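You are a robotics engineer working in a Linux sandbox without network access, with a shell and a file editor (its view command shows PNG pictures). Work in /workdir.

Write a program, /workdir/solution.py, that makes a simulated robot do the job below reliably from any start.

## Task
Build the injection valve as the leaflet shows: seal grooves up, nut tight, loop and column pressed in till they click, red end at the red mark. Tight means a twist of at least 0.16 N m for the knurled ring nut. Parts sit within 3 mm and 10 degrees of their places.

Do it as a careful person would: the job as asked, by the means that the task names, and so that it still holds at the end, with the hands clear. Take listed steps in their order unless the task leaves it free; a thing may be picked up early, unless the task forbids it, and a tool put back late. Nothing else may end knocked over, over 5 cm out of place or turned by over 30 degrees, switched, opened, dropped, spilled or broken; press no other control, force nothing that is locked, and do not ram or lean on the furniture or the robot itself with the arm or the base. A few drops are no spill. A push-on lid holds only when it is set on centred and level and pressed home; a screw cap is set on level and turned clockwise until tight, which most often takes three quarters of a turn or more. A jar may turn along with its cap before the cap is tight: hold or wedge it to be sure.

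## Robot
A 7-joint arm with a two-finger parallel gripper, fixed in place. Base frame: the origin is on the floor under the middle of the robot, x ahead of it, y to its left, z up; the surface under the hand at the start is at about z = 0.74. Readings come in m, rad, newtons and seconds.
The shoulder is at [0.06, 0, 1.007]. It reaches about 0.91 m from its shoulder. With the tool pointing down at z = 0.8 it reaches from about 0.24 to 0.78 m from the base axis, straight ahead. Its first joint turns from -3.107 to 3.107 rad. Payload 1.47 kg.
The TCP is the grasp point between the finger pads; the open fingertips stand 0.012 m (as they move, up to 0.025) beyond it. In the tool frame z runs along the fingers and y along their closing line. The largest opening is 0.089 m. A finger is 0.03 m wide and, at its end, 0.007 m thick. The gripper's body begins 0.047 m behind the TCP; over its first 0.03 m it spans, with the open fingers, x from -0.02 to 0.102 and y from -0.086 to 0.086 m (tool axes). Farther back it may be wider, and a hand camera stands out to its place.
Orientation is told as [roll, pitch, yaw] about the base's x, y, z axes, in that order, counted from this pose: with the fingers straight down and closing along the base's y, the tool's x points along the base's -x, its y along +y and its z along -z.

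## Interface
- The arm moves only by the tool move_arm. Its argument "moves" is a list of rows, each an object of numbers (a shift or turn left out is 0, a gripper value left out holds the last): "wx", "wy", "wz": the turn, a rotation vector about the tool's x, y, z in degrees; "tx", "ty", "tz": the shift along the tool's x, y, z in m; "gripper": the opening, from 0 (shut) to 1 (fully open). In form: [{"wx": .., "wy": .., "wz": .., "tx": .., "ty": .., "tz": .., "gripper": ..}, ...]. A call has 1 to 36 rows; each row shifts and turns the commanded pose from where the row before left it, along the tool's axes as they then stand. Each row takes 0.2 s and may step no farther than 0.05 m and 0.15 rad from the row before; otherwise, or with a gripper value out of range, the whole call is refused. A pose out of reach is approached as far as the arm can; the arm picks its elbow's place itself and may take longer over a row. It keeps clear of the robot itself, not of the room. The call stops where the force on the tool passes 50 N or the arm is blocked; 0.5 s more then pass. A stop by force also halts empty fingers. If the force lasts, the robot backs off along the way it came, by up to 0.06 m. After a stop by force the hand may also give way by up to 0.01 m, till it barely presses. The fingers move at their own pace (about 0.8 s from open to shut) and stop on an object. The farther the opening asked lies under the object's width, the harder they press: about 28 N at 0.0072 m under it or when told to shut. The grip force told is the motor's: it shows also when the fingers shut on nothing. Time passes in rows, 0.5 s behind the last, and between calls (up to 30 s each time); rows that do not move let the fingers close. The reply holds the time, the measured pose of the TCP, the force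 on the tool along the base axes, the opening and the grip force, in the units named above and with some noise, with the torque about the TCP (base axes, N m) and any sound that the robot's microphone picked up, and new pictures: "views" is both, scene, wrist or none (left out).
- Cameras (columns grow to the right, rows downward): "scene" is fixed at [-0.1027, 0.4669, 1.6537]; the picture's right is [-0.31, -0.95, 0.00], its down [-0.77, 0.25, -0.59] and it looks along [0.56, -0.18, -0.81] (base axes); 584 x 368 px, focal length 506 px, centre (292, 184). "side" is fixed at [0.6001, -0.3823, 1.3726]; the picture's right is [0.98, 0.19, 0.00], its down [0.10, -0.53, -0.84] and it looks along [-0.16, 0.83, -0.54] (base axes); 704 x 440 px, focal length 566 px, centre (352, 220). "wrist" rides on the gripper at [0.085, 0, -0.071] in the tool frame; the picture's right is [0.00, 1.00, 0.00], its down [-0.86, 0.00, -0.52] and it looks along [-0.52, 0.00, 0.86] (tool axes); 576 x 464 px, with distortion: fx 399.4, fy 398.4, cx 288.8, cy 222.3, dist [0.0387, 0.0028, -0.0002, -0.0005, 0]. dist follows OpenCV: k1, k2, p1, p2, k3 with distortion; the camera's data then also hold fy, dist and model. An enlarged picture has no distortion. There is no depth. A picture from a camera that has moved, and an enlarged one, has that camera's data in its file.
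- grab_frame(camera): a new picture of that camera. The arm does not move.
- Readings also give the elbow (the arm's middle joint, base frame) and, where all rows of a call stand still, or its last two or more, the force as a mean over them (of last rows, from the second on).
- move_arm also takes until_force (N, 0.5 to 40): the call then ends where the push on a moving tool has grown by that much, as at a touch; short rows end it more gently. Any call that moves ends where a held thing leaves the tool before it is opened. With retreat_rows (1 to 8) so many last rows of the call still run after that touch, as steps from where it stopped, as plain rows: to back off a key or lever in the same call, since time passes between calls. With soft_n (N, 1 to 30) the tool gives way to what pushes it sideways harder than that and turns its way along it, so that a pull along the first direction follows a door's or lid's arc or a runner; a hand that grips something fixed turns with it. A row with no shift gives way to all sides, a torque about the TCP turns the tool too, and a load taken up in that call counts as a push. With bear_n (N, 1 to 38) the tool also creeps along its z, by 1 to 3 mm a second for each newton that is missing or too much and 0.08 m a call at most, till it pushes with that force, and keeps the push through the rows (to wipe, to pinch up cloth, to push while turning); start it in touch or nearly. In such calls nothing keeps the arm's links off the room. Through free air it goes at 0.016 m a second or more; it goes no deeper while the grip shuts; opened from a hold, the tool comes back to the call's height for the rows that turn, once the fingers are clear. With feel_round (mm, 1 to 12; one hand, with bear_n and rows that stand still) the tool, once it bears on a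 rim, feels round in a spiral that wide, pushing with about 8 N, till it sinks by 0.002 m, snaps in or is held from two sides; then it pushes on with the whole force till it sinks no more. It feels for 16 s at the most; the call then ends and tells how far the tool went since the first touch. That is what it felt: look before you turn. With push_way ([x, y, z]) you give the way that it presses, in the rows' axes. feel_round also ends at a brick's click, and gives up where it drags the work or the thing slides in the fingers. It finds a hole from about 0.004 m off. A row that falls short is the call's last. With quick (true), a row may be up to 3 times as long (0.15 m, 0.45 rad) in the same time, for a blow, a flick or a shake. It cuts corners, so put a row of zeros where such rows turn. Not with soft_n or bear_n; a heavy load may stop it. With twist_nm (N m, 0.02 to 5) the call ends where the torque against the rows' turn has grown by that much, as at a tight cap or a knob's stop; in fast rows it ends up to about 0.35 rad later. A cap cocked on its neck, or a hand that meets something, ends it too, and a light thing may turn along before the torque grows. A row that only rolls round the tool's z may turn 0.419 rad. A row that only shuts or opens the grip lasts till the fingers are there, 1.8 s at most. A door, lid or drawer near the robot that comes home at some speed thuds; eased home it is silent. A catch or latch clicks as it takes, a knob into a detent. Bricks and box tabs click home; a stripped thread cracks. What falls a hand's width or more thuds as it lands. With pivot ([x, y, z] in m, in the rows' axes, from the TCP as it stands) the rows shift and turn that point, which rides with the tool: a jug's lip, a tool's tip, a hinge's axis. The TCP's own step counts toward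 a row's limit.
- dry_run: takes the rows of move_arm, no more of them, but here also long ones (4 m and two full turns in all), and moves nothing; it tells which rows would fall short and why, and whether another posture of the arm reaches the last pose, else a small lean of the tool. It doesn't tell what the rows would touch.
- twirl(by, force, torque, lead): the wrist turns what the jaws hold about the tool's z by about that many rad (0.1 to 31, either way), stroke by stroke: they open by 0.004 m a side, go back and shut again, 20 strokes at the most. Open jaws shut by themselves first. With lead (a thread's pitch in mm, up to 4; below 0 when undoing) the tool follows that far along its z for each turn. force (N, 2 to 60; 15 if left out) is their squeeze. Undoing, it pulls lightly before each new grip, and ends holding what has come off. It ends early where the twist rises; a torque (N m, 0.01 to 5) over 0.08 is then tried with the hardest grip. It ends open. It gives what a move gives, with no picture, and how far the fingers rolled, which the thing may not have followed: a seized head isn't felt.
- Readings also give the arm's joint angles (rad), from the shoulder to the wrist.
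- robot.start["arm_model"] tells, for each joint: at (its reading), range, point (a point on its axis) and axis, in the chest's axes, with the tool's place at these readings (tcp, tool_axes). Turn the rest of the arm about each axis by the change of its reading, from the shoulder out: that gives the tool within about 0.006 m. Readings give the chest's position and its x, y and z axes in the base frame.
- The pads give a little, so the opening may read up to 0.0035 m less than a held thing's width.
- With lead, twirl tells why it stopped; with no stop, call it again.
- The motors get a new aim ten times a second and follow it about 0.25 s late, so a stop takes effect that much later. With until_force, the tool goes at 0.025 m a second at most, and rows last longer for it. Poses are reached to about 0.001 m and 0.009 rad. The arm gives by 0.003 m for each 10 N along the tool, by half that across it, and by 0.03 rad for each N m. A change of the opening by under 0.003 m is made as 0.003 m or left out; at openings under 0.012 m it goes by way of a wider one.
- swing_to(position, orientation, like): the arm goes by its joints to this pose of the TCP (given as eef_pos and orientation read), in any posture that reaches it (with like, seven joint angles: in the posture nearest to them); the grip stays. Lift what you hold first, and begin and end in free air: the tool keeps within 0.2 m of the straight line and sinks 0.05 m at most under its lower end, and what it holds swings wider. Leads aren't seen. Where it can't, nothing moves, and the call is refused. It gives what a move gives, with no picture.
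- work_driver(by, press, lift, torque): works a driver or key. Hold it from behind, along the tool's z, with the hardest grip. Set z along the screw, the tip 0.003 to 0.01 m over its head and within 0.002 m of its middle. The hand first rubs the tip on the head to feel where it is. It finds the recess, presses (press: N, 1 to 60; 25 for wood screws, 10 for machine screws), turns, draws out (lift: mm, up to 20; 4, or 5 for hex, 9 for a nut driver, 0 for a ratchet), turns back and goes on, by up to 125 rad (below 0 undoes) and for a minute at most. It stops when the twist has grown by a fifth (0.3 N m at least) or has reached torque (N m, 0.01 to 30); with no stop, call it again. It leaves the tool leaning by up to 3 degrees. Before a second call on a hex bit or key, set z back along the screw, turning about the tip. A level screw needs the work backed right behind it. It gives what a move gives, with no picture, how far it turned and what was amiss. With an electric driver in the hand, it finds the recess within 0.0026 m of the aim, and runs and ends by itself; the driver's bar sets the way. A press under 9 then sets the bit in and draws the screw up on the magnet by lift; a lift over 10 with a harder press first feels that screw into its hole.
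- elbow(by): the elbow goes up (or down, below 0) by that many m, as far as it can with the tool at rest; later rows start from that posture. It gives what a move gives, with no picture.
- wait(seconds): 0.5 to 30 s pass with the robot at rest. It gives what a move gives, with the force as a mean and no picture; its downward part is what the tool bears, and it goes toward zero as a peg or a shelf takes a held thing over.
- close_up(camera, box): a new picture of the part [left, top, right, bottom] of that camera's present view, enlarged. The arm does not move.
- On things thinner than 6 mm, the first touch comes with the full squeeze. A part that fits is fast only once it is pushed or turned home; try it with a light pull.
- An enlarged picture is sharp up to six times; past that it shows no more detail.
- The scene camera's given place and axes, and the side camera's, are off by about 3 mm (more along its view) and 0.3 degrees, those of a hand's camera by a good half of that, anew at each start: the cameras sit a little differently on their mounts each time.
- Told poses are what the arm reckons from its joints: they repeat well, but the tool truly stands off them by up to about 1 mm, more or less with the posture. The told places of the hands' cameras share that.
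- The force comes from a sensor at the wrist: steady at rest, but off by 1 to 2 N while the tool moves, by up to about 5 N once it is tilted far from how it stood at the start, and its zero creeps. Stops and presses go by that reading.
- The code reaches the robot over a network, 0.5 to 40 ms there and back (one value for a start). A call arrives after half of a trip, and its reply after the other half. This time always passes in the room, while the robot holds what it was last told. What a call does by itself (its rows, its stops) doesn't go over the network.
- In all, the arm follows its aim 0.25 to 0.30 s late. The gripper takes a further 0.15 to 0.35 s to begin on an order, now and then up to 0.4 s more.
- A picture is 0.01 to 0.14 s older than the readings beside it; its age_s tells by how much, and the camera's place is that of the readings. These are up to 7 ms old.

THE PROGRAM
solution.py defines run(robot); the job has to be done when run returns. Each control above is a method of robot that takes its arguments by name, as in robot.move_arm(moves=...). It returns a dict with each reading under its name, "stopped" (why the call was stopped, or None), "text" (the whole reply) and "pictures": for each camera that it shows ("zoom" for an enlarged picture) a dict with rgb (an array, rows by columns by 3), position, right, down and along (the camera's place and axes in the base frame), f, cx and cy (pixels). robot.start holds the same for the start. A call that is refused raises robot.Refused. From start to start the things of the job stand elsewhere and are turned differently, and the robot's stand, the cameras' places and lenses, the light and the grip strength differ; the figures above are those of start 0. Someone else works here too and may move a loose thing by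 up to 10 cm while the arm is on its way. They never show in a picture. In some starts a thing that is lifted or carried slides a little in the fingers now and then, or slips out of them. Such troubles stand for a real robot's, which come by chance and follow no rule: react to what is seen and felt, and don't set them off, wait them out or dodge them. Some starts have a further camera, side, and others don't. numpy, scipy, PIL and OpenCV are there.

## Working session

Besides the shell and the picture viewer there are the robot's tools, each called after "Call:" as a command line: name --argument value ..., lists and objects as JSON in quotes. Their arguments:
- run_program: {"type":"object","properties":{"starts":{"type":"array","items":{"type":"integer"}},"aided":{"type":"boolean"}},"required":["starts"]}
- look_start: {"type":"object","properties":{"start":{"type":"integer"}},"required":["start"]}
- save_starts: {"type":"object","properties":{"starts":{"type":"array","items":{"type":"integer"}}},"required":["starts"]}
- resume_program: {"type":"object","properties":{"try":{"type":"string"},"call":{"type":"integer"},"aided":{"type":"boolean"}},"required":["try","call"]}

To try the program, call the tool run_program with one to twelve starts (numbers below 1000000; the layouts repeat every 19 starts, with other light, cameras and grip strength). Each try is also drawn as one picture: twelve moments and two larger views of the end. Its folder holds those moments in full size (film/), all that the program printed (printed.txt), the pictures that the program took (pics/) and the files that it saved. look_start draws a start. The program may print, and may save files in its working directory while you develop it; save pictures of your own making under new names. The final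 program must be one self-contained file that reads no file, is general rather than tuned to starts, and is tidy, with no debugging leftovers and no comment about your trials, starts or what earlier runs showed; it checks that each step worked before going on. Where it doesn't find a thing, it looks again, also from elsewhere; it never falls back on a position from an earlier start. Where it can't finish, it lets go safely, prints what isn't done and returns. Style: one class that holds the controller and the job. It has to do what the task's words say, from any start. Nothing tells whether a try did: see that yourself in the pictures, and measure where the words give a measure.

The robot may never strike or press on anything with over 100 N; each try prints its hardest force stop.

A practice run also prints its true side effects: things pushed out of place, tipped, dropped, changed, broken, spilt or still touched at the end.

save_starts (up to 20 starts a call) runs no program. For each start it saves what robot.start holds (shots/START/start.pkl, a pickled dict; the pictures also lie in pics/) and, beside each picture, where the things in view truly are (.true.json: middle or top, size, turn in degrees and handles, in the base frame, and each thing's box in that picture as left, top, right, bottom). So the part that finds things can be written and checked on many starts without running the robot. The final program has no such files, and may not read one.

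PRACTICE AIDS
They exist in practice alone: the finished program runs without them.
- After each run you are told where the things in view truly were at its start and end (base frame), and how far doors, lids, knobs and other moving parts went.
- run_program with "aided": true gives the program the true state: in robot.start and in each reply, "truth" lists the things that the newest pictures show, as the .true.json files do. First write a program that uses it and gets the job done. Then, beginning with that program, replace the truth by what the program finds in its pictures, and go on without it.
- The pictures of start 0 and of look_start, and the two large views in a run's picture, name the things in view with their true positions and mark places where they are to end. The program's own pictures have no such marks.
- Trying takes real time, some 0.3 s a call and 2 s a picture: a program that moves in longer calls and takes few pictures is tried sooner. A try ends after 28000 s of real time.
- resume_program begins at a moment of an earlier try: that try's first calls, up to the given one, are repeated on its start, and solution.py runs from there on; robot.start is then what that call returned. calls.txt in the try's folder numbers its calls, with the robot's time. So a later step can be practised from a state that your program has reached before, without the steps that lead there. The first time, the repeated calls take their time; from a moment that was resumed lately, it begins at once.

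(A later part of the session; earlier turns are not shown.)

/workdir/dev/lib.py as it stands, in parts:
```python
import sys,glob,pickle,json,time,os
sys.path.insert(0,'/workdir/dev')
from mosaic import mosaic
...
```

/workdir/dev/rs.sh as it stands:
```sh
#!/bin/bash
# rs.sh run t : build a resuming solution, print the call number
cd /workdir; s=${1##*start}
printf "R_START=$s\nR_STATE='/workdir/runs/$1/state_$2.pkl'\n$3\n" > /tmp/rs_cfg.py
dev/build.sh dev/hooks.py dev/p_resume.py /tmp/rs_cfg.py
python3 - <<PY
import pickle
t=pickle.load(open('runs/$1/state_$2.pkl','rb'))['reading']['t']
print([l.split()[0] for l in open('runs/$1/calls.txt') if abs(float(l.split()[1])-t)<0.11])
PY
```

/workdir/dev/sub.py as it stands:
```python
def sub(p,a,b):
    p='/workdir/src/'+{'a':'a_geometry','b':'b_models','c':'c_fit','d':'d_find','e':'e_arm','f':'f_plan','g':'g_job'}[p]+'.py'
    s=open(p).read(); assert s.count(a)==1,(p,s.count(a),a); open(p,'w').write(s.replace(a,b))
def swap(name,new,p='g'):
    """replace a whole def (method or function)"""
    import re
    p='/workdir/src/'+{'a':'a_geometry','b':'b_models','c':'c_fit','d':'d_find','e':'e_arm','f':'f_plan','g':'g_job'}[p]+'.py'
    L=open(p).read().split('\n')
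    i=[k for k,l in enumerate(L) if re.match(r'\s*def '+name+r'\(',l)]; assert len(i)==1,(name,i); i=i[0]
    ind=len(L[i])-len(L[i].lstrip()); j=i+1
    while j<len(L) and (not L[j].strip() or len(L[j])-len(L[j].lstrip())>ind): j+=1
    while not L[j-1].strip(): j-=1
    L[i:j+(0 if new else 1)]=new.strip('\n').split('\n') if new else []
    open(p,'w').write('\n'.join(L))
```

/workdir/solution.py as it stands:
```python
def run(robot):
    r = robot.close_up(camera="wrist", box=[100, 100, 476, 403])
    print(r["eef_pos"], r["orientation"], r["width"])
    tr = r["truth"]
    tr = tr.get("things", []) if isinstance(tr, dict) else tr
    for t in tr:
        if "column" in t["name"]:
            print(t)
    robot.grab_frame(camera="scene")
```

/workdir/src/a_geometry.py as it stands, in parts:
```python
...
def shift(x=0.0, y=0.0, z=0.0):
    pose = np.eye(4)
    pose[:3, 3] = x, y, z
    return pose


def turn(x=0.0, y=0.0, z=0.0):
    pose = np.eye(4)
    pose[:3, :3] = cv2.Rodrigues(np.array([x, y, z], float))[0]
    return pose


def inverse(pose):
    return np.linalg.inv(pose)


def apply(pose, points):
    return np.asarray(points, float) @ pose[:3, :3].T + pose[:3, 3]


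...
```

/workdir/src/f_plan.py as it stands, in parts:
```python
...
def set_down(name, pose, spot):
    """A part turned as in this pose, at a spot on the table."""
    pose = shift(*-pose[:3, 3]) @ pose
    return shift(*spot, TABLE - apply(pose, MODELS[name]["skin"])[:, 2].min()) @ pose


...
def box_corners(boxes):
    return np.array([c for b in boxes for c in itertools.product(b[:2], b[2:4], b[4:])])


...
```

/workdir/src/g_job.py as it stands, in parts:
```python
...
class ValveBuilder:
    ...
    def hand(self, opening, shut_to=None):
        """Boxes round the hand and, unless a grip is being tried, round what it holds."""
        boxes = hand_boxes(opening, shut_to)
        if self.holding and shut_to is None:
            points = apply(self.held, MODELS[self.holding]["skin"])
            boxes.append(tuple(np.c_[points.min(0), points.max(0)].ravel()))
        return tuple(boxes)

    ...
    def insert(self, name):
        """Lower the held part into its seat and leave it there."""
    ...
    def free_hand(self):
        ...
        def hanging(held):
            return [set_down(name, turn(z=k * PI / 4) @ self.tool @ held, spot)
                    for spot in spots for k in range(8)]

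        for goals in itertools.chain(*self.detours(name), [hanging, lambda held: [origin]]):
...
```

View /tmp/m.png

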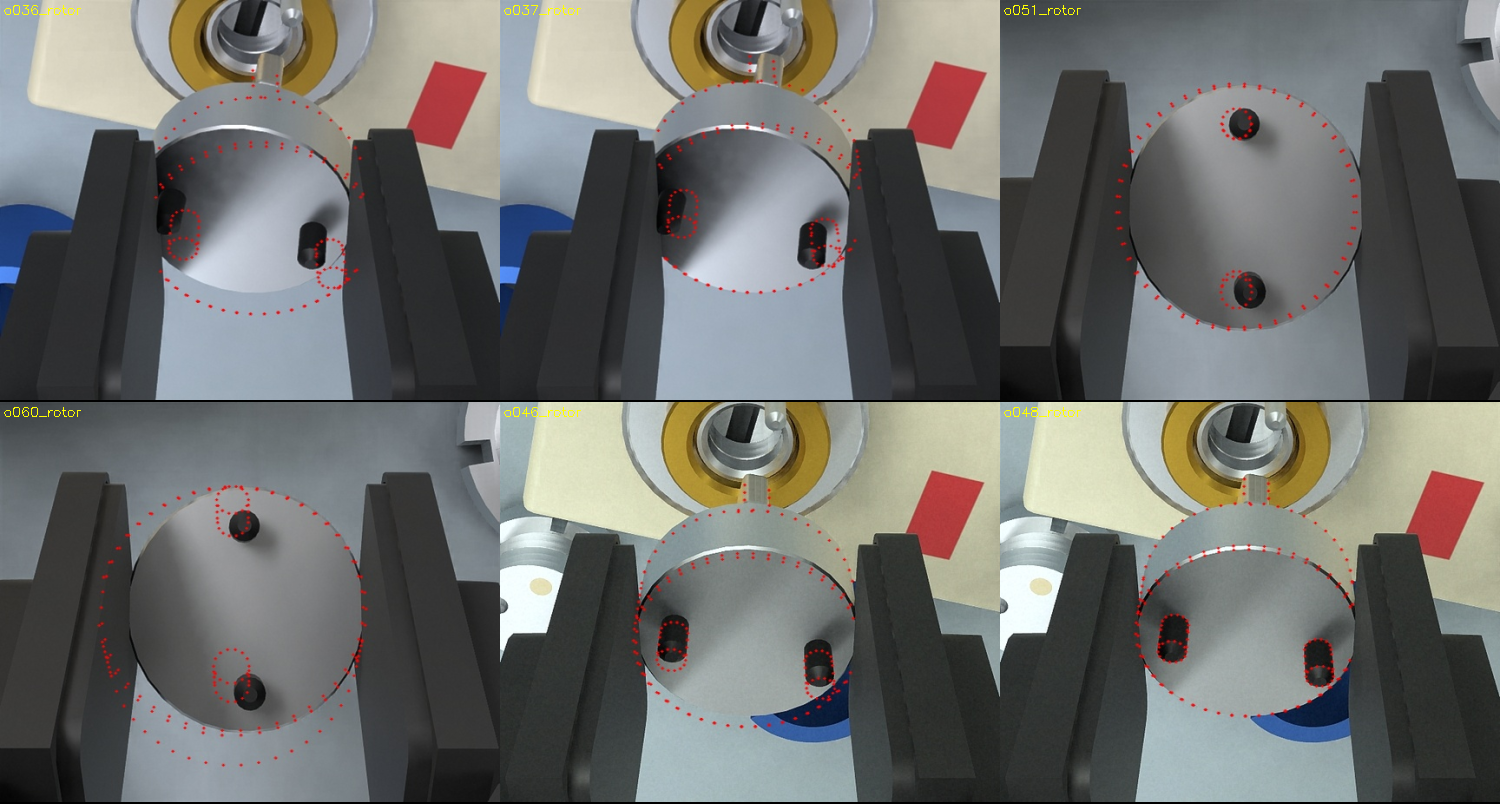

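```bash
cd /workdir && python3 - <<'EOF'
import sys; sys.path.insert(0,'/workdir/dev')
from sub import *
sub('g','''            return [set_down(name, turn(z=k * PI / 4) @ self.tool @ held, spot)
                    for spot in spots for k in range(8)]
''','''            poses = [set_down(name, turn(z=k * PI / 4) @ self.tool @ held, spot)
                     for spot in spots for k in range(8)]
            corners = box_corners(self.hand(self.held_width + 5, self.held_width))
            lowest = apply(poses[0] @ inverse(held), corners)[:, 2].min()
            return [shift(z=max(TABLE + 3 - lowest, 0)) @ pose for pose in poses]
''')
EOF
sed -n '48,400p' runs/048_start1147/calls.txt | awk '{printf "%s:%s:%s ", $1,$2,substr($4,1,5)}' | fold -w 200; echo; ls runs/048_start1147/pics/*.png | tail -n 22 | xargs -n1 basename | tr '\n' ' '; ls runs/049_start1147/*.pkl
```

```text
48:32.7:swing 49:32.8:grab_ 50:34.3:move_ 51:34.3:grab_ 52:35.4:move_ 53:35.5:grab_ 54:36.7:swing 55:36.8:grab_ 56:38.2:move_ 57:38.3:grab_ 58:39.4:move_ 59:39.5:grab_ 60:65.4:move_ 61:65.5:close 62:6
9.7:move_ 63:69.7:close 64:73.6:move_ 65:73.6:close 66:75.2:move_ 67:77.5:swing 68:79.1:move_ 69:79.1:close 70:83.2:move_ 71:83.2:close 72:91.0:move_ 73:93.2:move_ 74:93.2:close 75:94.5:move_ 76:96.6:
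move_ 77:98.4:move_ 78:99.7:move_ 79:101.9:move_ 80:103.3:move_ 81:107.0:move_ 82:107.1:grab_ 83:107.2:close 84:107.4:close 85:107.5:close 86:107.8:close 87:111.2:move_ 88:111.3:grab_ 89:111.3:close 9
0:111.6:close 91:111.8:close 92:112.2:close 93:112.4:close 94:113.6:close 95:115.8:move_ 96:115.8:close 97:119.8:move_ 98:119.8:grab_ 99:119.9:close 100:120.1:close 101:120.2:close 102:120.5:close 103
:124.2:move_ 104:124.2:grab_ 105:124.3:close 106:124.5:close 107:124.7:close 108:124.9:close 109:125.3:close 110:126.6:close 111:128.2:close 112:130.5:move_ 113:130.6:close 114:135.2:move_ 115:135.2:g
rab_ 116:138.9:move_ 117:138.9:grab_ 118:141.4:move_ 119:141.4:grab_ 120:141.6:close 121:142.4:close 122:143.2:move_ 123:145.3:swing 124:147.3:move_ 125:147.3:close 126:152.0:move_ 127:152.0:grab_ 128
:152.1:close 129:152.2:close 130:155.1:move_ 131:155.1:grab_ 132:155.2:close 133:155.4:close 134:158.1:move_ 135:158.1:grab_ 136:158.2:close 137:158.3:close 138:158.5:close 139:163.7:move_ 140:163.7:g
rab_ 141:167.0:move_ 142:167.0:grab_ 143:167.2:close 144:168.5:close 145:170.0:close 146:170.1:close 147:172.9:move_ 148:172.9:close 149:174.7:move_ 150:174.8:close 151:178.4:move_ 152:178.4:grab_ 153
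:178.5:close 154:178.7:close 155:178.8:close 156:179.1:close 157:179.4:close 158:180.6:close 159:183.6:move_ 160:183.6:close 161:189.1:move_ 162:189.1:grab_ 163:189.2:close 164:189.4:close 165:190.4:m
ove_ 166:193.1:swing 167:195.0:move_ 168:195.1:grab_ 169:195.2:close 170:196.8:close 171:199.9:move_ 172:200.0:close 173:204.2:move_ 174:204.2:grab_ 175:204.4:close 176:205.3:close 177:206.7:close 178
:208.0:close 179:209.1:close 180:210.6:close 181:211.7:close 182:215.3:move_ 183:215.3:close 184:218.8:move_ 185:218.8:grab_ 186:218.9:close 187:219.1:close 188:219.3:close 189:219.5:close 190:220.0:c
lose 191:221.5:close 192:222.9:close 193:226.2:move_ 194:226.2:grab_ 195:226.3:close 196:226.5:close 197:226.7:close 198:226.9:close 199:227.1:close 200:227.6:close 201:228.5:close 202:231.9:move_ 203
:232.0:close 204:236.6:move_ 205:236.6:grab_ 206:236.7:close 207:236.9:close 208:237.2:close 209:237.5:close 210:237.8:close 211:239.2:close 212:240.7:close 213:240.7:close 214:244.3:move_ 215:244.3:c
lose 216:248.9:move_ 217:249.0:close 218:252.6:move_ 219:252.6:grab_ 220:252.7:close 221:252.8:close 222:253.0:close 223:253.3:close 224:253.6:close 225:255.1:close 226:256.5:close 227:258.0:close 228
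:258.1:close 229:261.5:move_ 230:261.5:close 231:267.1:move_ 232:267.2:close 233:300.9:move_ 234:303.1:move_ 235:307.1:move_ 236:309.1:move_ 237:310.4:move_ 238:313.4:move_ 239:313.5:grab_ 240:313.5:c
lose 241:313.7:close 242:314.0:close 243:314.2:close 244:314.4:close 245:315.6:close 246:317.6:move_ 247:317.7:close 248:321.4:move_ 249:321.5:grab_ 250:321.5:close 251:321.7:close 252:321.9:close 253
:322.1:close 254:322.3:close 255:323.6:close 256:327.0:move_ 257:327.0:close 258:330.2:move_ 259:330.2:grab_ 260:330.3:close 261:330.5:close 262:330.6:close 263:330.9:close 264:331.1:close 265:333.5:m
ove_ 266:333.6:grab_ 267:333.6:close 268:333.8:close 269:333.9:close 270:337.3:move_ 271:337.4:grab_ 272:340.8:move_ 273:340.9:grab_ 274:341.1:close 275:342.2:close 276:345.4:move_ 277:345.5:close 278
:348.9:move_ 279:348.9:grab_ 280:354.2:move_ 281:354.2:grab_ 282:354.2:close 283:354.5:close 284:354.7:close 285:355.1:close 286:358.3:move_ 287:358.3:close 288:362.3:move_ 289:362.3:grab_ 290:362.4:c
lose 291:363.5:close 292:366.1:move_ 293:366.1:close 294:367.6:move_ 295:367.7:grab_ 296:367.7:close 297:367.9:close 298:368.1:close 299:368.4:close 300:368.5:close 301:369.7:close 302:372.3:move_ 303
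:372.4:close 304:379.2:move_ 305:379.2:grab_ 306:380.1:move_ 307:381.8:swing 308:383.0:move_ 309:383.1:grab_ 310:383.2:close 311:384.4:close 312:385.6:close 313:385.6:close 314:388.4:move_ 315:388.5:c
lose 316:390.3:move_ 317:390.3:close 318:393.9:move_ 319:393.9:grab_ 320:394.0:close 321:394.2:close 322:394.3:close 323:394.5:close 324:394.8:close 325:394.9:close 326:396.0:close 327:396.8:move_ 328
:399.1:swing 329:401.1:move_ 330:401.1:close 331:406.5:move_ 332:406.5:grab_ 333:406.6:close 334:406.8:close 335:407.8:move_ 336:409.7:swing 337:410.9:move_ 338:410.9:grab_ 339:411.0:close 340:412.2:c
lose 341:413.3:close 342:413.4:close 343:416.6:move_ 344:416.6:close 345:418.4:move_ 346:418.4:close 347:422.7:move_ 348:422.7:grab_ 349:422.9:close 350:423.8:close 351:424.9:close 352:426.1:close 353
:426.9:close 354:428.2:close 355:429.4:close 356:429.4:close 357:429.5:close 358:433.0:move_ 359:433.1:close 360:435.7:move_ 361:435.7:close 362:437.8:move_ 363:437.8:close 364:440.6:move_ 365:440.7:g
rab_ 366:440.7:close 367:440.9:close 368:441.1:close 369:441.3:close 370:441.7:close 371:442.8:close 372:443.9:close 373:447.4:move_ 374:447.4:grab_ 375:447.5:close 376:447.7:close 377:447.9:close 378
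:448.2:close 379:448.4:close 380:448.8:close 381:449.7:close 382:453.1:move_ 383:453.1:close 384:454.1:move_ 385:455.8:swing 386:457.0:move_ 387:457.1:grab_ 388:457.1:close 389:457.4:close 390:457.7:c
lose 391:458.0:close 392:458.2:close 393:459.5:close 394:461.1:close 395:461.1:close 396:463.1:move_ 397:463.2:close 398:467.8:move_ 399:467.8:close 400:470.2:move_ 
724_zoom.png 726_wrist.png 728_wrist.png 730_wrist.png 732_wrist.png 733_zoom.png 734_zoom.png 735_zoom.png 736_zoom.png 738_zoom.png 740_wrist.png 741_zoom.png 742_zoom.png 744_zoom.png 748_wrist.png 749_zoom.png 750_zoom.png 751_zoom.png 752_zoom.png 753_zoom.png 754_zoom.png 756_zoom.png runs/049_start1147/overhead.pkl
runs/049_start1147/state_102.pkl
runs/049_start1147/state_139.pkl
runs/049_start1147/state_164.pkl
runs/049_start1147/state_187.pkl
runs/049_start1147/state_220.pkl
runs/049_start1147/state_245.pkl
runs/049_start1147/state_382.pkl
runs/049_start1147/state_42.pkl
runs/049_start1147/state_428.pkl
runs/049_start1147/state_533.pkl
runs/049_start1147/state_561.pkl
runs/049_start1147/state_564.pkl
runs/049_start1147/state_85.pkl
```

View /workdir/runs/048_start1147/film.png

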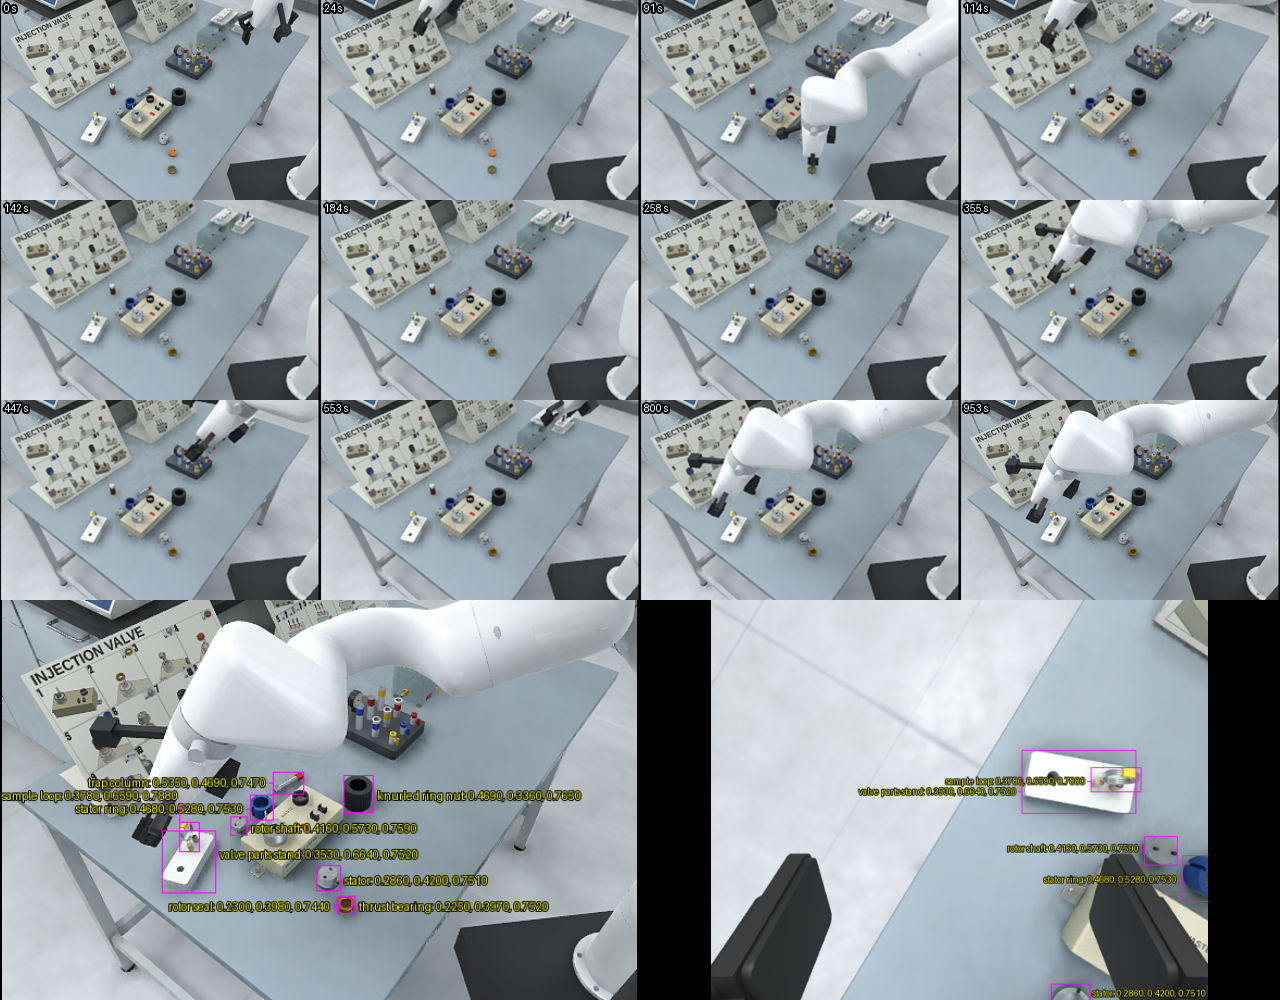

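```bash
cd /workdir && dev/rs.sh 049_start1147 85 "def _fix(self): self.last_seen['bearing'] = shift(10,0,20) @ self.places.pop('bearing')\n_B.survey = _fix\n_B.assemble = lambda self: [self.attempt(self.install, 'bearing') for _ in range(1)] and False"; tail -n 8 solution.py; cat src/d_find.py
```

```text
['69', '70']
    self.note(robot.move_arm(moves=[{}]))
_B.__init__ = _resume_init
_B.survey = _B.calibrate = lambda self: None
R_START=1147
R_STATE='/workdir/runs/049_start1147/state_85.pkl'
def _fix(self): self.last_seen['bearing'] = shift(10,0,20) @ self.places.pop('bearing')
_B.survey = _fix
_B.assemble = lambda self: [self.attempt(self.install, 'bearing') for _ in range(1)] and False
# ---------------------------------------------------------------- spotting things by colour

# For each thing, patches that it bears: colour, middle, least and most area in mm^2.
KEYS = dict(
    base=[("red", (51.2, -26, 45), 130, 480)],
    stand=[("yellow", (26, 0, 78), 40, 330)],
    bearing=[("yellow", (0, 0, 5), 150, 900), ("pale", (0, 0, 5), 150, 900)],
    rotor=[("dot", (9.5, 0, 35), 3, 60), ("busy", (0, 0, 22), 250, 2600)],
    seal=[("orange", (0, 0, 5), 150, 1100)],
    ring=[("blue", (0, 0, 15), 400, 2600)],
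    stator=[("dot", (10, 0, 22), 3, 60), ("busy", (0, 0, 10), 400, 3200)],
    nut=[("black", (0, 0, 50), 250, 1500), ("dark", (0, 0, 25), 1500, 6000)],
    loop=[("yellow", (0, 0, 58), 30, 330)],
    column=[("red", (0, 0, -29), 100, 480)],
    vial=[("pink", (0, 0, 48), 12, 130), ("brown", (0, 0, 17), 150, 1200)])


def colour_masks(view):
    if "masks" not in view:
        smooth = cv2.GaussianBlur(view["rgb"].astype(np.float32) / 255, (0, 0), 0.6)
        hue, richness, light = cv2.split(cv2.cvtColor(smooth, cv2.COLOR_RGB2HSV))
        around = cv2.morphologyEx(light, cv2.MORPH_CLOSE, np.ones((9, 9)))
        level, hue = np.median(light), wrap(hue, 360)
        slope = np.hypot(*(abs(cv2.Sobel(view["tone"], -1, *order, scale=1 / 8)).max(2)
                           for order in ((1, 0), (0, 1))))
        view["masks"] = dict(
            red=(abs(hue + 2) < 14) & (richness > 0.48) & (light > 0.55 * level),
            orange=(abs(hue - 24) < 12) & (richness > 0.33) & (light > 0.5 * level),
            yellow=(abs(hue - 50) < 18) & (richness > 0.36) & (light > 0.3 * level),
            pale=(abs(hue - 55) < 25) & (richness > 0.14),
            pink=(abs(hue - 3) < 20) & (richness > 0.16) & (light > 0.7 * level),
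            blue=(abs(hue + 143) < 20) & (richness > 0.42),
            brown=(abs(hue - 8) < 28) & (richness > 0.3) & (light < 0.75 * level),
            black=light < 0.16 * level, dark=light < 0.55 * level,
            busy=cv2.morphologyEx((slope > 0.016).astype(np.uint8), cv2.MORPH_CLOSE,
                                  np.ones((9, 9))) > 0,
            dot=(light < 0.72 * around) & (around > 0.55 * level) & (richness < 0.35))
    return view["masks"]


def patches(view, colour, least, most, covered):
    """The middles of the patches of a colour that have about such an area.  A long patch of
    edges may be several things side by side; the middles of its thirds come last."""
    mask = (colour_masks(view)[colour] & ~covered).astype(np.uint8)
    count, labels, stats, middles = cv2.connectedComponentsWithStats(mask)
    whole, thirds = [], []
    for label in range(1, count):
        scale = project(view, cast(view, middles[label], TABLE + 30))[1]
        area, length = stats[label, 4] * scale ** 2, stats[label, 2:4].max() * scale / most ** 0.5
        if least < area < most and length < 2.2:
            whole.append(middles[label] + 0.5)
        if colour == "busy" and most / 3 < area < 2.5 * most and 1.15 < length < 2.8:
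            pixels = np.argwhere(labels.T == label) + 0.5
            thirds += list(kmeans(pixels, pixels[::len(pixels) // 3 + 1])[0])
    return whole + thirds


def wheel(thing, pose, view, pivot, angles, blur):
    """Turn the thing about the upright through a pivot to where its edges match best."""
    points, _, normals, scale = outline(thing, pose, view)
    if len(points) < 15:
        return pose
    pixels = np.stack([project(view, apply(swivel(np.eye(4), a * UP, pivot), points))[0]
                       for a in angles])
    turned = (normals @ [1, 1j]) * np.exp(-1j * np.asarray(angles))[:, None]
    scores = edge_match(view, pixels, np.stack([turned.real, turned.imag], -1), blur / scale)
    scores = (scores * in_picture(view, pixels)).sum(1)
    return swivel(pose, angles[scores.argmax()] * UP, pivot)


@functools.lru_cache(None)
def resting(name, lie):
    """The thing on the plane z = 0, lying with its axis at a tilt and rolled about that axis."""
    pose = turn(y=lie[0]) @ turn(z=PI / 2 + lie[1])
    return shift(z=-apply(pose, MODELS[name]["skin"])[:, 2].min()) @ pose


def levelled(name, pose):
    """The nearest pose in which a part lies as it does on a level top."""
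    axis = pose[:3, 1 if name == "loop" else 2]
    tilt, hinge = angle_between(axis, UP), np.cross(UP, axis)
    usual = min((0, FLAT, PI, *PARTS[name]["tilts"]), key=lambda usual: abs(usual - tilt))
    pose = swivel(pose, (usual - tilt) * hinge / max(np.linalg.norm(hinge), 1e-9),
                  apply(pose, MODELS[name]["middle"]))
    height = apply(pose, MODELS[name]["skin"])[:, 2].min() - TABLE
    return shift(z=-height) @ pose if height < 5 else pose


def guesses(name, lie, view, key, point, blur=0.45):
    """(score, pose) for the ways in which the thing can lie like that with one of its
    keys at the point.  A small patch tells the key's place closely, a large one roughly."""
    thing, rest = MODELS[name], resting(name, lie)
    pose = shift(*point - apply(rest, key[1])) @ rest
    if key[3] < 500:
        pose = wheel(thing, pose, view, point, np.arange(0, 2 * PI, 0.05), 2.0)
        return [sweep(thing, pose, view, 4, blur=blur)]
    return [sweep(thing, swivel(pose, angle * UP, point), view, 10, blur=blur)
            for angle in np.linspace(0, 2 * PI, 1 + int(20 * abs(np.sin(lie[0]))), endpoint=False)]


def distinct(found, least):
    """The poses among (score, pose) that score enough, the best first, without near doubles."""
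    kept = []
    for score, pose in sorted(found, key=first, reverse=True):
        if score < least:
            break
        ends = apply(pose, [[0, 0, 0], [0, 0, 30]])
        if all(abs(ends - before).max() > 8 for before in kept):
            kept.append(ends)
            yield pose


def flattened(view, other, height):
    """The other view's tones as this view would show them, if all were flat at that height."""
    corners = np.array([[0, 0], [1, 0], [1, 1], [0, 1]]) * view["size"]
    there = project(other, cast(view, corners, height))[0]
    warp = cv2.getPerspectiveTransform(*((p - 0.5).astype(np.float32) for p in (there, corners)))
    return cv2.warpPerspective(other["tone"], warp, tuple(view["size"].tolist()))


def unchanged(view, before):
    """The pixels that look as they did in an earlier view from about the same place."""
    old = flattened(view, before, TABLE)
    low, high = (f(old, np.ones((3, 3))) for f in (cv2.erode, cv2.dilate))
    changed = (np.maximum(low - view["tone"], view["tone"] - high).max(2) > 0.045).astype(np.uint8)
    changed = cv2.morphologyEx(changed, cv2.MORPH_OPEN, np.ones((2, 2)))
    return cv2.dilate(changed, np.ones((11, 11))) == 0


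def ring_tones(view, pose, radii, height):
    """The red tones that the view shows along circles round a thing's axis."""
    rings = np.stack([circle(radius, height)[:, :3] for radius in radii])
    pixels = project(view, apply(pose, rings))[0] - 0.5
    return cv2.remap(view["tone"], pixels.astype(np.float32), None, cv2.INTER_LINEAR)[..., 0]


def grooved(view, pose):
    """Whether the face of a seal that is uppermost in this pose shows the dark grooves."""
    tones = ring_tones(view, pose, np.arange(3.5, 7, 0.25), 8)
    return (tones.min(0) < 0.85 * np.percentile(tones, 80)).mean() > 0.2


def wide_open(view, pose, height):
    """Whether that end of a nut shows the wide bore, and not the flange of its top."""
    inner, rim = ring_tones(view, pose, (20, 25), height)
    return np.median(inner / np.maximum(rim, 0.01)) < 0.86


def knurl_agrees(view, pose):
    """Whether the lines on the side of a nut run along the axis that it has in this pose."""
    side = dict(MODELS["nut"], marks=posts(circle(27.6, 0)[:, :2], 10, 40))
    _, pixels, normals, scale = outline(side, pose, view, only_marks=True)
    along, across = (edge_match(view, pixels, ways, 1.5 / scale).sum()
                     for ways in (normals, normals[:, ::-1] * [1, -1]))
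    return along >= across


def facing(name, view, pose):
    """The pose, turned end for end if the seal's grooves, the nut's bore or the column's red
    end ask for it."""
    if name == "seal" and abs(pose[2, 2]) > 0.7:
        pose = pose if pose[2, 2] > 0 else pose @ turned_over(8)
        return pose if grooved(view, pose) else pose @ turned_over(8)
    if name == "nut":
        eye = apply(inverse(pose), view["camera"][:3, 3]) - 25 * UP
        if abs(eye[2]) - 25 > 0.25 * np.linalg.norm(eye):
            top = eye[2] > 0
            return pose @ turned_over(50) if wide_open(view, pose, 50 * top) == top else pose
    if name == "column":
        pixels = project(view, apply(pose, [[0, 0, -29], [0, 0, 29]]))[0]
        if in_picture(view, pixels).all():
            redness = [view["tone"][v, u] @ [1, -1, 0] for u, v in pixels.astype(int)]
            return pose if redness[0] > redness[1] - 0.1 else pose @ turned_over(0)
    return pose


def shadow_of(view, things, grow):
    """The pixels that the (model, pose) things cover, with a rim of so many pixels."""
    mask = np.zeros(view["rgb"].shape[:2], np.uint8)
    for thing, pose in things:
        for shape in thing["solid"]:
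            pixels = project(view, apply(pose, skin([shape], 12)))[0]
            cv2.fillConvexPoly(mask, cv2.convexHull(np.clip(pixels, -4e3, 4e3).astype(np.int32)), 1)
    return cv2.dilate(mask, np.ones((2 * grow + 1,) * 2, np.uint8)) > 0


def relief(view, others, blind):
    """The points on a view's edges, each at the height for which the other views agree with it."""
    def unlikeness(other, depth):
        change = view["tone"] - flattened(view, other, eye[2] - depth)
        return cv2.blur(abs(change - cv2.blur(change, (9, 9))).sum(2), (7, 7))[v, u]

    eye, nearness = view["camera"][:3, 3], np.linspace(1 / 1400, 1 / 220, 140)
    blind[:20] = blind[-20:] = blind[:, :24] = blind[:, -24:] = True
    v, u = np.nonzero((edge_distances(view).min(0) == 0) & ~blind)
    costs = np.array([sum(unlikeness(other, 1 / near) for other in others) for near in nearness])
    steps, best = np.arange(len(nearness)), costs[1:-1].argmin(0) + 1
    before, least, after = (costs[best + k, np.arange(len(u))] for k in (-1, 0, 1))
    sure = np.where(abs(steps[:, None] - best) < 4, np.inf, costs).min(0) > 1.35 * least + 0.01
    best = best + (before - after) / (2 * np.maximum(before, after) - 2 * least + 1e-9)
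    return cast(view, np.c_[u, v] + 0.5, eye[2] - 1 / np.interp(best, steps, nearness))[sure]


def pillars(points):
    """Points that fill the room under those of the points that stand up from the table."""
    points = points[points[:, 2] > TABLE + 12]
    points = points[cKDTree(points).query_ball_point(points, 5, return_length=True) > 4]
    points = points[np.argsort(-points[:, 2])]
    tops = points[np.unique(points[:, :2] // 4, axis=0, return_index=True)[1]]
    points = np.vstack([tops - drop * UP for drop in range(0, 300, 18)])
    return points[points[:, 2] > TABLE]
```

Call:
resume_program --try "048_start1147" --call 80 --aided true

```text
start 1147: the program ran to its end; ended at 212 s after 97 calls; force stops 0; side effects: none; picture: runs/052_start1147/film.png
truly, at the start (base frame, m): thrust bearing middle [0.165, 0.41, 0.744], turned 1.0 degrees; rotor shaft middle [0.416, 0.573, 0.759], turned -28.0 degrees; rotor seal middle [0.228, 0.398, 0.744], turned 128.0 degrees; stator ring middle [0.468, 0.528, 0.753], turned 39.0 degrees; stator middle [0.286, 0.42, 0.751], turned 142.0 degrees; waste vial middle [0.547, 0.597, 0.764], turned -102.0 degrees; knurled ring nut middle [0.469, 0.336, 0.765], turned -60.0 degrees; sample loop middle [0.376, 0.653, 0.788], turned -24.0 degrees; trap column middle [0.535, 0.469, 0.747], turned 124.0 degrees; yellow stopcock middle [0.609, 0.232, 0.775], turned -45.0 degrees; blue stopcock middle [0.64, 0.201, 0.775], turned -45.0 degrees; red stopcock middle [0.671, 0.17, 0.775], turned -45.0 degrees; blue sorbent cartridge middle [0.643, 0.266, 0.777], turned -45.0 degrees; yellow sorbent cartridge middle [0.674, 0.235, 0.777], turned -45.0 degrees
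truly, at the end (base frame, m): thrust bearing middle [0.357, 0.506, 0.817], turned 133.0 degrees; rotor shaft middle [0.416, 0.573, 0.759], turned -28.0 degrees; rotor seal middle [0.23, 0.398, 0.744], turned 128.0 degrees; stator ring middle [0.468, 0.528, 0.753], turned 39.0 degrees; stator middle [0.286, 0.42, 0.751], turned 142.0 degrees; waste vial middle [0.547, 0.597, 0.764], turned -102.0 degrees; knurled ring nut middle [0.469, 0.336, 0.765], turned -60.0 degrees; sample loop middle [0.376, 0.653, 0.788], turned -24.0 degrees; trap column middle [0.535, 0.469, 0.747], turned 124.0 degrees; valve parts stand middle [0.353, 0.664, 0.752], turned -24.0 degrees; valve leaflet middle [0.693, 0.728, 0.873], turned -48.0 degrees; blue sorbent cartridge middle [0.643, 0.266, 0.777], turned -45.0 degrees; yellow stopcock middle [0.609, 0.232, 0.775], turned -45.0 degrees; blue fraction tube middle [0.674, 0.298, 0.789], turned -45.0 degrees
Not fitted: thrust bearing, rotor shaft, rotor seal, stator ring, stator, ring nut, sample loop, trap column, waste vial
```

```bash
cd /workdir && grep -v "^   o" runs/052_start1147/log.txt | cut -c1-200 | head -40; grep "^   o" runs/052_start1147/log.txt | head -50 | cut -c1-100
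```

```text
   BORE 1.00 rim 0.47 h50 up1.0 ERR[-1.7 -0.4  0.3] true y-60.0 t0
[116] pin_down bearing 0.34 ERR[150.6 257.3  52.6] true y154.0 t180
   BORE 1.00 rim 0.53 h50 up1.0 ERR[-1.4 -0.2  0.3] true y-60.0 t0
   BORE 1.00 rim 0.44 h50 up1.0 ERR[-1.6  0.3  0.3] true y-60.0 t0
[133] pin_down bearing 0.19 ERR[ 510.3 -171.6   24.2] true y154.0 t180
[137] swing True j[ 1.2  0.2  0.1  1.8 -0.   0.6  0. ]
[139] pin_down bearing 0.39 ERR[154.5 253.9  56.8] true y154.0 t180
[152] pin_down bearing 0.11 ERR[ 556.9 -120.1    2.5] true y154.0 t180
[161] swing True j[ 0.2  0.3  0.   1.6 -0.   0.6  0. ]
[163] pin_down bearing 0.25 ERR[ 694.7 -360.4   27.6] true y154.0 t180
[171] TRACK seal was [227.4 396.1 739.8] y127.9 t0.0 ERR[-2.6 -1.9 -0.2] true y128.0 t0 now forgotten
[176] pin_down bearing 0.46 ERR[-0.7  0.   0.6] true y154.0 t180
   BORE 1.00 rim 0.46 h50 up1.0 ERR[-1.9 -0.3  0.3] true y-60.0 t0
[183] pin_down bearing 0.83 ERR[-0.8 -0.1  0.2] true y154.0 t180
[183 cpu19] search bearing [224.2 396.9 748.2] y80.8 t0.0 up1.0 ERR[-0.8 -0.1  0.2] true y154.0 t180
[183 cpu2] choose_grip bearing direct tilt -0>0 open 39 held [-0.  -0.  26.4] y-15.0 t0.0
[199]  F[-0.3 -0.2 -0.5] T[0.04, -0.03, 0.0] w28.7 part [ -16.5 -169.7   17.7] y125.9 t0.0 :: 
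[203]  F[-0.4  0.  -0.1] T[0.01, -0.05, 0.01] w28.7 part [ 0.2  0.1 97.8] y105.0 t0.3 :: 
[203] measure_held held [-0.3 -0.8 26.6] y-14.9 t0.1 ERR[-1.1  0.4 -0. ] true y133.0 t180
[203] drift_of base [0.1  0.23] yaw0.0
[204]  F[-0.5 -0.6 -0.2] T[0.09, -0.07, 0.01] w28.7 part [-0.5  0.4 80.3] y105.0 t0.2 :: 
[207]  F[-0.5 -0.6 -0.1] T[0.09, -0.07, 0.0] w28.7 part [-0.3  0.4 72.7] y105.0 t0.1 :: stopped in row 12: FORCE
[210] inspect bearing [ 0.29 -0.31  0.  ] ERR[-0.6 -0.4 -0.6] true y133.0 t180
[210 cpu22] attempt === ('bearing',) True
Not fitted: thrust bearing, rotor shaft, rotor seal, stator ring, stator, ring nut, sample loop, trap column, waste vial
   o1 column 0.69 n99 [534.2 468.5 746.1] y-146.6 t89.4 d[ 0.6  0.1 -1.1]
   o2 column 0.70 n100 [533.6 468.4 747.3] y-146.3 t90.0 d[-0.7 -0.  -0.1]
   o3 nut 0.95 n241 [467.3 335.6 740.3] y90.0 t0.0 d[0.  0.1 0.1]
   o4 seal 0.58 n71 [222.4 397.3 739.7] y-150.0 t0.0 d[ 0.  -0.1 -0.1]
   o5 stator 0.77 n181 [284.8 419.7 740. ] y-38.0 t0.0 d[ 0.1 -0.   0.4]
   o6 ring 0.97 n212 [466.5 527.2 739.7] y39.5 t0.0 d[-0.1  0.2  0.7]
   o7 rotor 0.62 n101 [415.1 572.5 739.7] y-28.4 t0.0 d[-0.  -0.1 -0.1]
   o8 stator 0.80 n209 [284.7 419.7 739.9] y-37.8 t0.0 d[0.2 0.1 0.4]
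   o9 vial 0.88 n201 [545.3 596.8 740. ] y85.2 t0.0 d[0.  0.1 0. ]
   o10 bearing 0.64 n66 [378.2 654.7 831.2] y-26.3 t88.6 d[-0.2  0.1 -1.4]
   o11 bearing 0.52 n30 [374.6 646.5 832.5] y155.7 t89.1 d[ 0.1  0.2 -0.1]
   o12 bearing 0.62 n66 [378.2 654.7 831.3] y-26.6 t88.7 d[ 0.3 -0.1 -1.3]
   o13 bearing 0.51 n35 [374.6 646.9 833.6] y153.6 t88.9 d[0.1 0.3 0.8]
   o14 bearing 0.64 n67 [378.2 654.7 831.3] y-26.3 t88.7 d[-0.   0.  -1.6]
   o15 bearing 0.38 n21 [372.9 646.9 832.3] y157.0 t89.5 d[-0.3 -0.2 -0.4]
   o16 bearing 0.51 n33 [378.2 655.3 832.7] y-21.9 t87.0 d[0.1 0.1 0. ]
   o17 bearing 0.58 n42 [374.7 647.1 832.8] y153.4 t88.2 d[-0.5  0.1  1.4]
   o18 bearing 0.35 n39 [377.2 657.6 804.8] y-25.8 t88.6 d[-0.1  0.9 -0.5]
   o19 bearing 0.34 n38 [377.4 657.9 804.6] y-26.0 t90.0 d[ 0.2  0.3 -0. ]
   o20 column 0.90 n119 [534.1 468.8 746.7] y-146.3 t89.8 d[ 0.   0.2 -0.4]
   o21 column 0.89 n118 [534.  468.5 747.4] y-146.4 t90.0 d[-0.1 -0.3 -0. ]
   o22 nut 0.96 n244 [467.6 335.9 740.3] y90.0 t0.0 d[ 0.1 -0.1  0.1]
   o23 ring 0.96 n209 [466.7 527.5 739.2] y39.2 t0.0 d[-0.  -0.2  0.2]
   o24 column 0.85 n95 [534. 469. 747.] y-146.3 t89.8 d[ 0.2 -0.2 -0.1]
   o25 column 0.86 n96 [534.  469.  747.3] y-146.3 t90.0 d[ 0.  -0.  -0.1]
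   o26 nut 0.90 n228 [467.4 336.4 740.3] y90.0 t0.0 d[-0.   0.2  0.1]
   o27 ring 0.94 n203 [466.4 527.5 739.7] y39.5 t0.0 d[ 0.2 -0.1  0.6]
   o28 vial 0.78 n177 [545.5 597.  740. ] y85.2 t0.0 d[-0.1  0.1 -0. ]
   o29 bearing 0.62 n68 [750.2 211.1 752.5] y123.5 t89.6 d[-0.4  0.5 -2. ]
   o30 bearing 0.60 n70 [761.7 222.7 754.7] y-56.3 t89.6 d[0.6 0.2 0.3]
   o31 bearing 0.65 n71 [746.8 213.5 754.3] y-60.3 t90.0 d[-0.1  0.2 -0.2]
   o32 bearing 0.17 n32 [753.8 196.1 749.5] y152.0 t52.3 d[ 0.5 -0.9 -1.5]
   o33 bearing 0.19 n35 [760.1 202.  751.5] y-90.2 t50.2 d[-0.4  0.2  0.5]
   o34 bearing 0.20 n34 [753.4 198.  751.8] y134.3 t68.8 d[ 0.2 -0.4 -1.5]
   o35 bearing 0.26 n29 [758.5 203.4 754.8] y-41.9 t67.6 d[ 0.7 -0.4 -1.5]
   o36 bearing 0.30 n32 [751.6 200.  756.4] y105.3 t71.7 d[-0.1 -0.1  0.6]
   o37 bearing 0.58 n64 [392.9 644.3 831.8] y-32.7 t84.3 d[ 0.8 -0.7  2. ]
   o38 bearing 0.41 n30 [387.9 638.1 829.4] y149.8 t89.9 d[-0.2 -0.2 -0.3]
   o39 bearing 0.53 n32 [387.4 637.4 829.3] y149.3 t88.0 d[-0.5 -1.  -0.1]
   o40 bearing 0.41 n35 [393.4 629.2 830.9] y128.2 t80.9 d[-0.1  0.3  0.5]
   o41 bearing 0.44 n48 [389.3 643.7 828.4] y-42.8 t85.8 d[ 0.   0.3 -1. ]
   o42 bearing 0.50 n56 [389.3 631.1 828.4] y157.4 t79.9 d[ 0.7 -0.5 -0.6]
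   o43 bearing 0.56 n72 [391.6 644.8 829.9] y-24.9 t89.1 d[-0.1  0.   0. ]
   o44 bearing 0.57 n65 [392.5 644.2 831.3] y-28.9 t85.8 d[ 0.5 -0.6  1.4]
   o45 bearing 0.61 n71 [750.  211.3 752.9] y123.3 t89.6 d[-0.3  0.4 -1.6]
   o46 bearing 0.62 n72 [758.9 226.8 754.8] y-56.3 t89.7 d[0.  0.1 0.1]
   o47 bearing 0.67 n74 [746.7 213.4 754.2] y-60.3 t90.0 d[ 0.1  0.1 -0.3]
   o48 bearing 0.17 n31 [753.6 196.4 750.1] y163.0 t52.1 d[ 0.2 -0.7 -1. ]
   o49 bearing 0.20 n38 [760.2 201.7 751. ] y-90.2 t50.2 d[-0.1 -0.1 -0.1]
   o50 bearing 0.21 n36 [752.8 198.7 753.7] y132.0 t69.3 d[-0.3  0.2  0.3]
```

```bash
cd /workdir && python3 - <<'EOF'
import re,glob,collections
import numpy as np
T=collections.defaultdict(list);F=collections.defaultdict(list)
for f in sorted(glob.glob('runs/0[3-5][0-9]*/log.txt')):
    for l in open(f):
        m=re.match(r'\[.*?\] pin_down (\w+) ([-\d.]+) ERR\[(.*?)\]',l)
        if m:
            e=np.linalg.norm([float(x) for x in m[3].split()])
            (T if e<6 else F)[m[1]].append(float(m[2]))
        else:
            m=re.match(r'\[.*?\] pin_down (\w+) ([-\d.]+)',l)
            if m: F[m[1]].append(float(m[2]))
for k in T:
    print(k,'true',len(T[k]),np.sort(T[k])[:14].round(2),'med',np.median(T[k]).round(2),'\n    false',len(F[k]),np.sort(F[k])[::-1][:12].round(2))
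EOF
```

```text
rotor true 84 [0.   0.   0.   0.   0.17 0.31 0.34 0.38 0.39 0.41 0.42 0.42 0.44 0.45] med 0.54 
    false 101 [0.72 0.67 0.59 0.49 0.48 0.47 0.46 0.45 0.43 0.41 0.39 0.35]
ring true 17 [0.47 0.49 0.52 0.52 0.53 0.6  0.61 0.63 0.69 0.71 0.71 0.76 0.79 0.82] med 0.69 
    false 1 [0.27]
stator true 21 [0.15 0.43 0.44 0.45 0.48 0.49 0.5  0.53 0.55 0.56 0.56 0.57 0.57 0.62] med 0.56 
    false 76 [0.56 0.4  0.39 0.38 0.37 0.37 0.37 0.36 0.36 0.35 0.34 0.34]
seal true 24 [0.49 0.55 0.56 0.57 0.58 0.58 0.61 0.62 0.62 0.64 0.65 0.66 0.78 0.79] med 0.72 
    false 20 [0.28 0.28 0.27 0.26 0.26 0.25 0.24 0.23 0.18 0.18 0.16 0.15]
bearing true 23 [0.46 0.5  0.51 0.51 0.52 0.55 0.55 0.56 0.58 0.59 0.6  0.6  0.61 0.63] med 0.6 
    false 8 [0.39 0.34 0.25 0.22 0.19 0.15 0.11 0.  ]
loop true 90 [0. 0. 0. 0. 0. 0. 0. 0. 0. 0. 0. 0. 0. 0.] med 0.64 
    false 49 [0.53 0.5  0.43 0.42 0.41 0.39 0.31 0.31 0.31 0.3  0.3  0.3 ]
nut true 25 [0.47 0.68 0.69 0.71 0.72 0.73 0.75 0.77 0.78 0.81 0.83 0.84 0.85 0.9 ] med 0.85 
    false 24 [0.79 0.44 0.37 0.35 0.34 0.32 0.32 0.31 0.27 0.27 0.25 0.17]
column true 69 [0.   0.   0.   0.   0.   0.   0.42 0.46 0.47 0.51 0.58 0.67 0.68 0.72] med 0.78 
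    false 95 [0.24 0.19 0.18 0.17 0.16 0.15 0.15 0.15 0.13 0.13 0.13 0.12]
vial true 21 [0.35 0.36 0.42 0.5  0.53 0.54 0.55 0.56 0.56 0.56 0.58 0.58 0.59 0.59] med 0.58 
    false 3 [0.4  0.39 0.  ]
```

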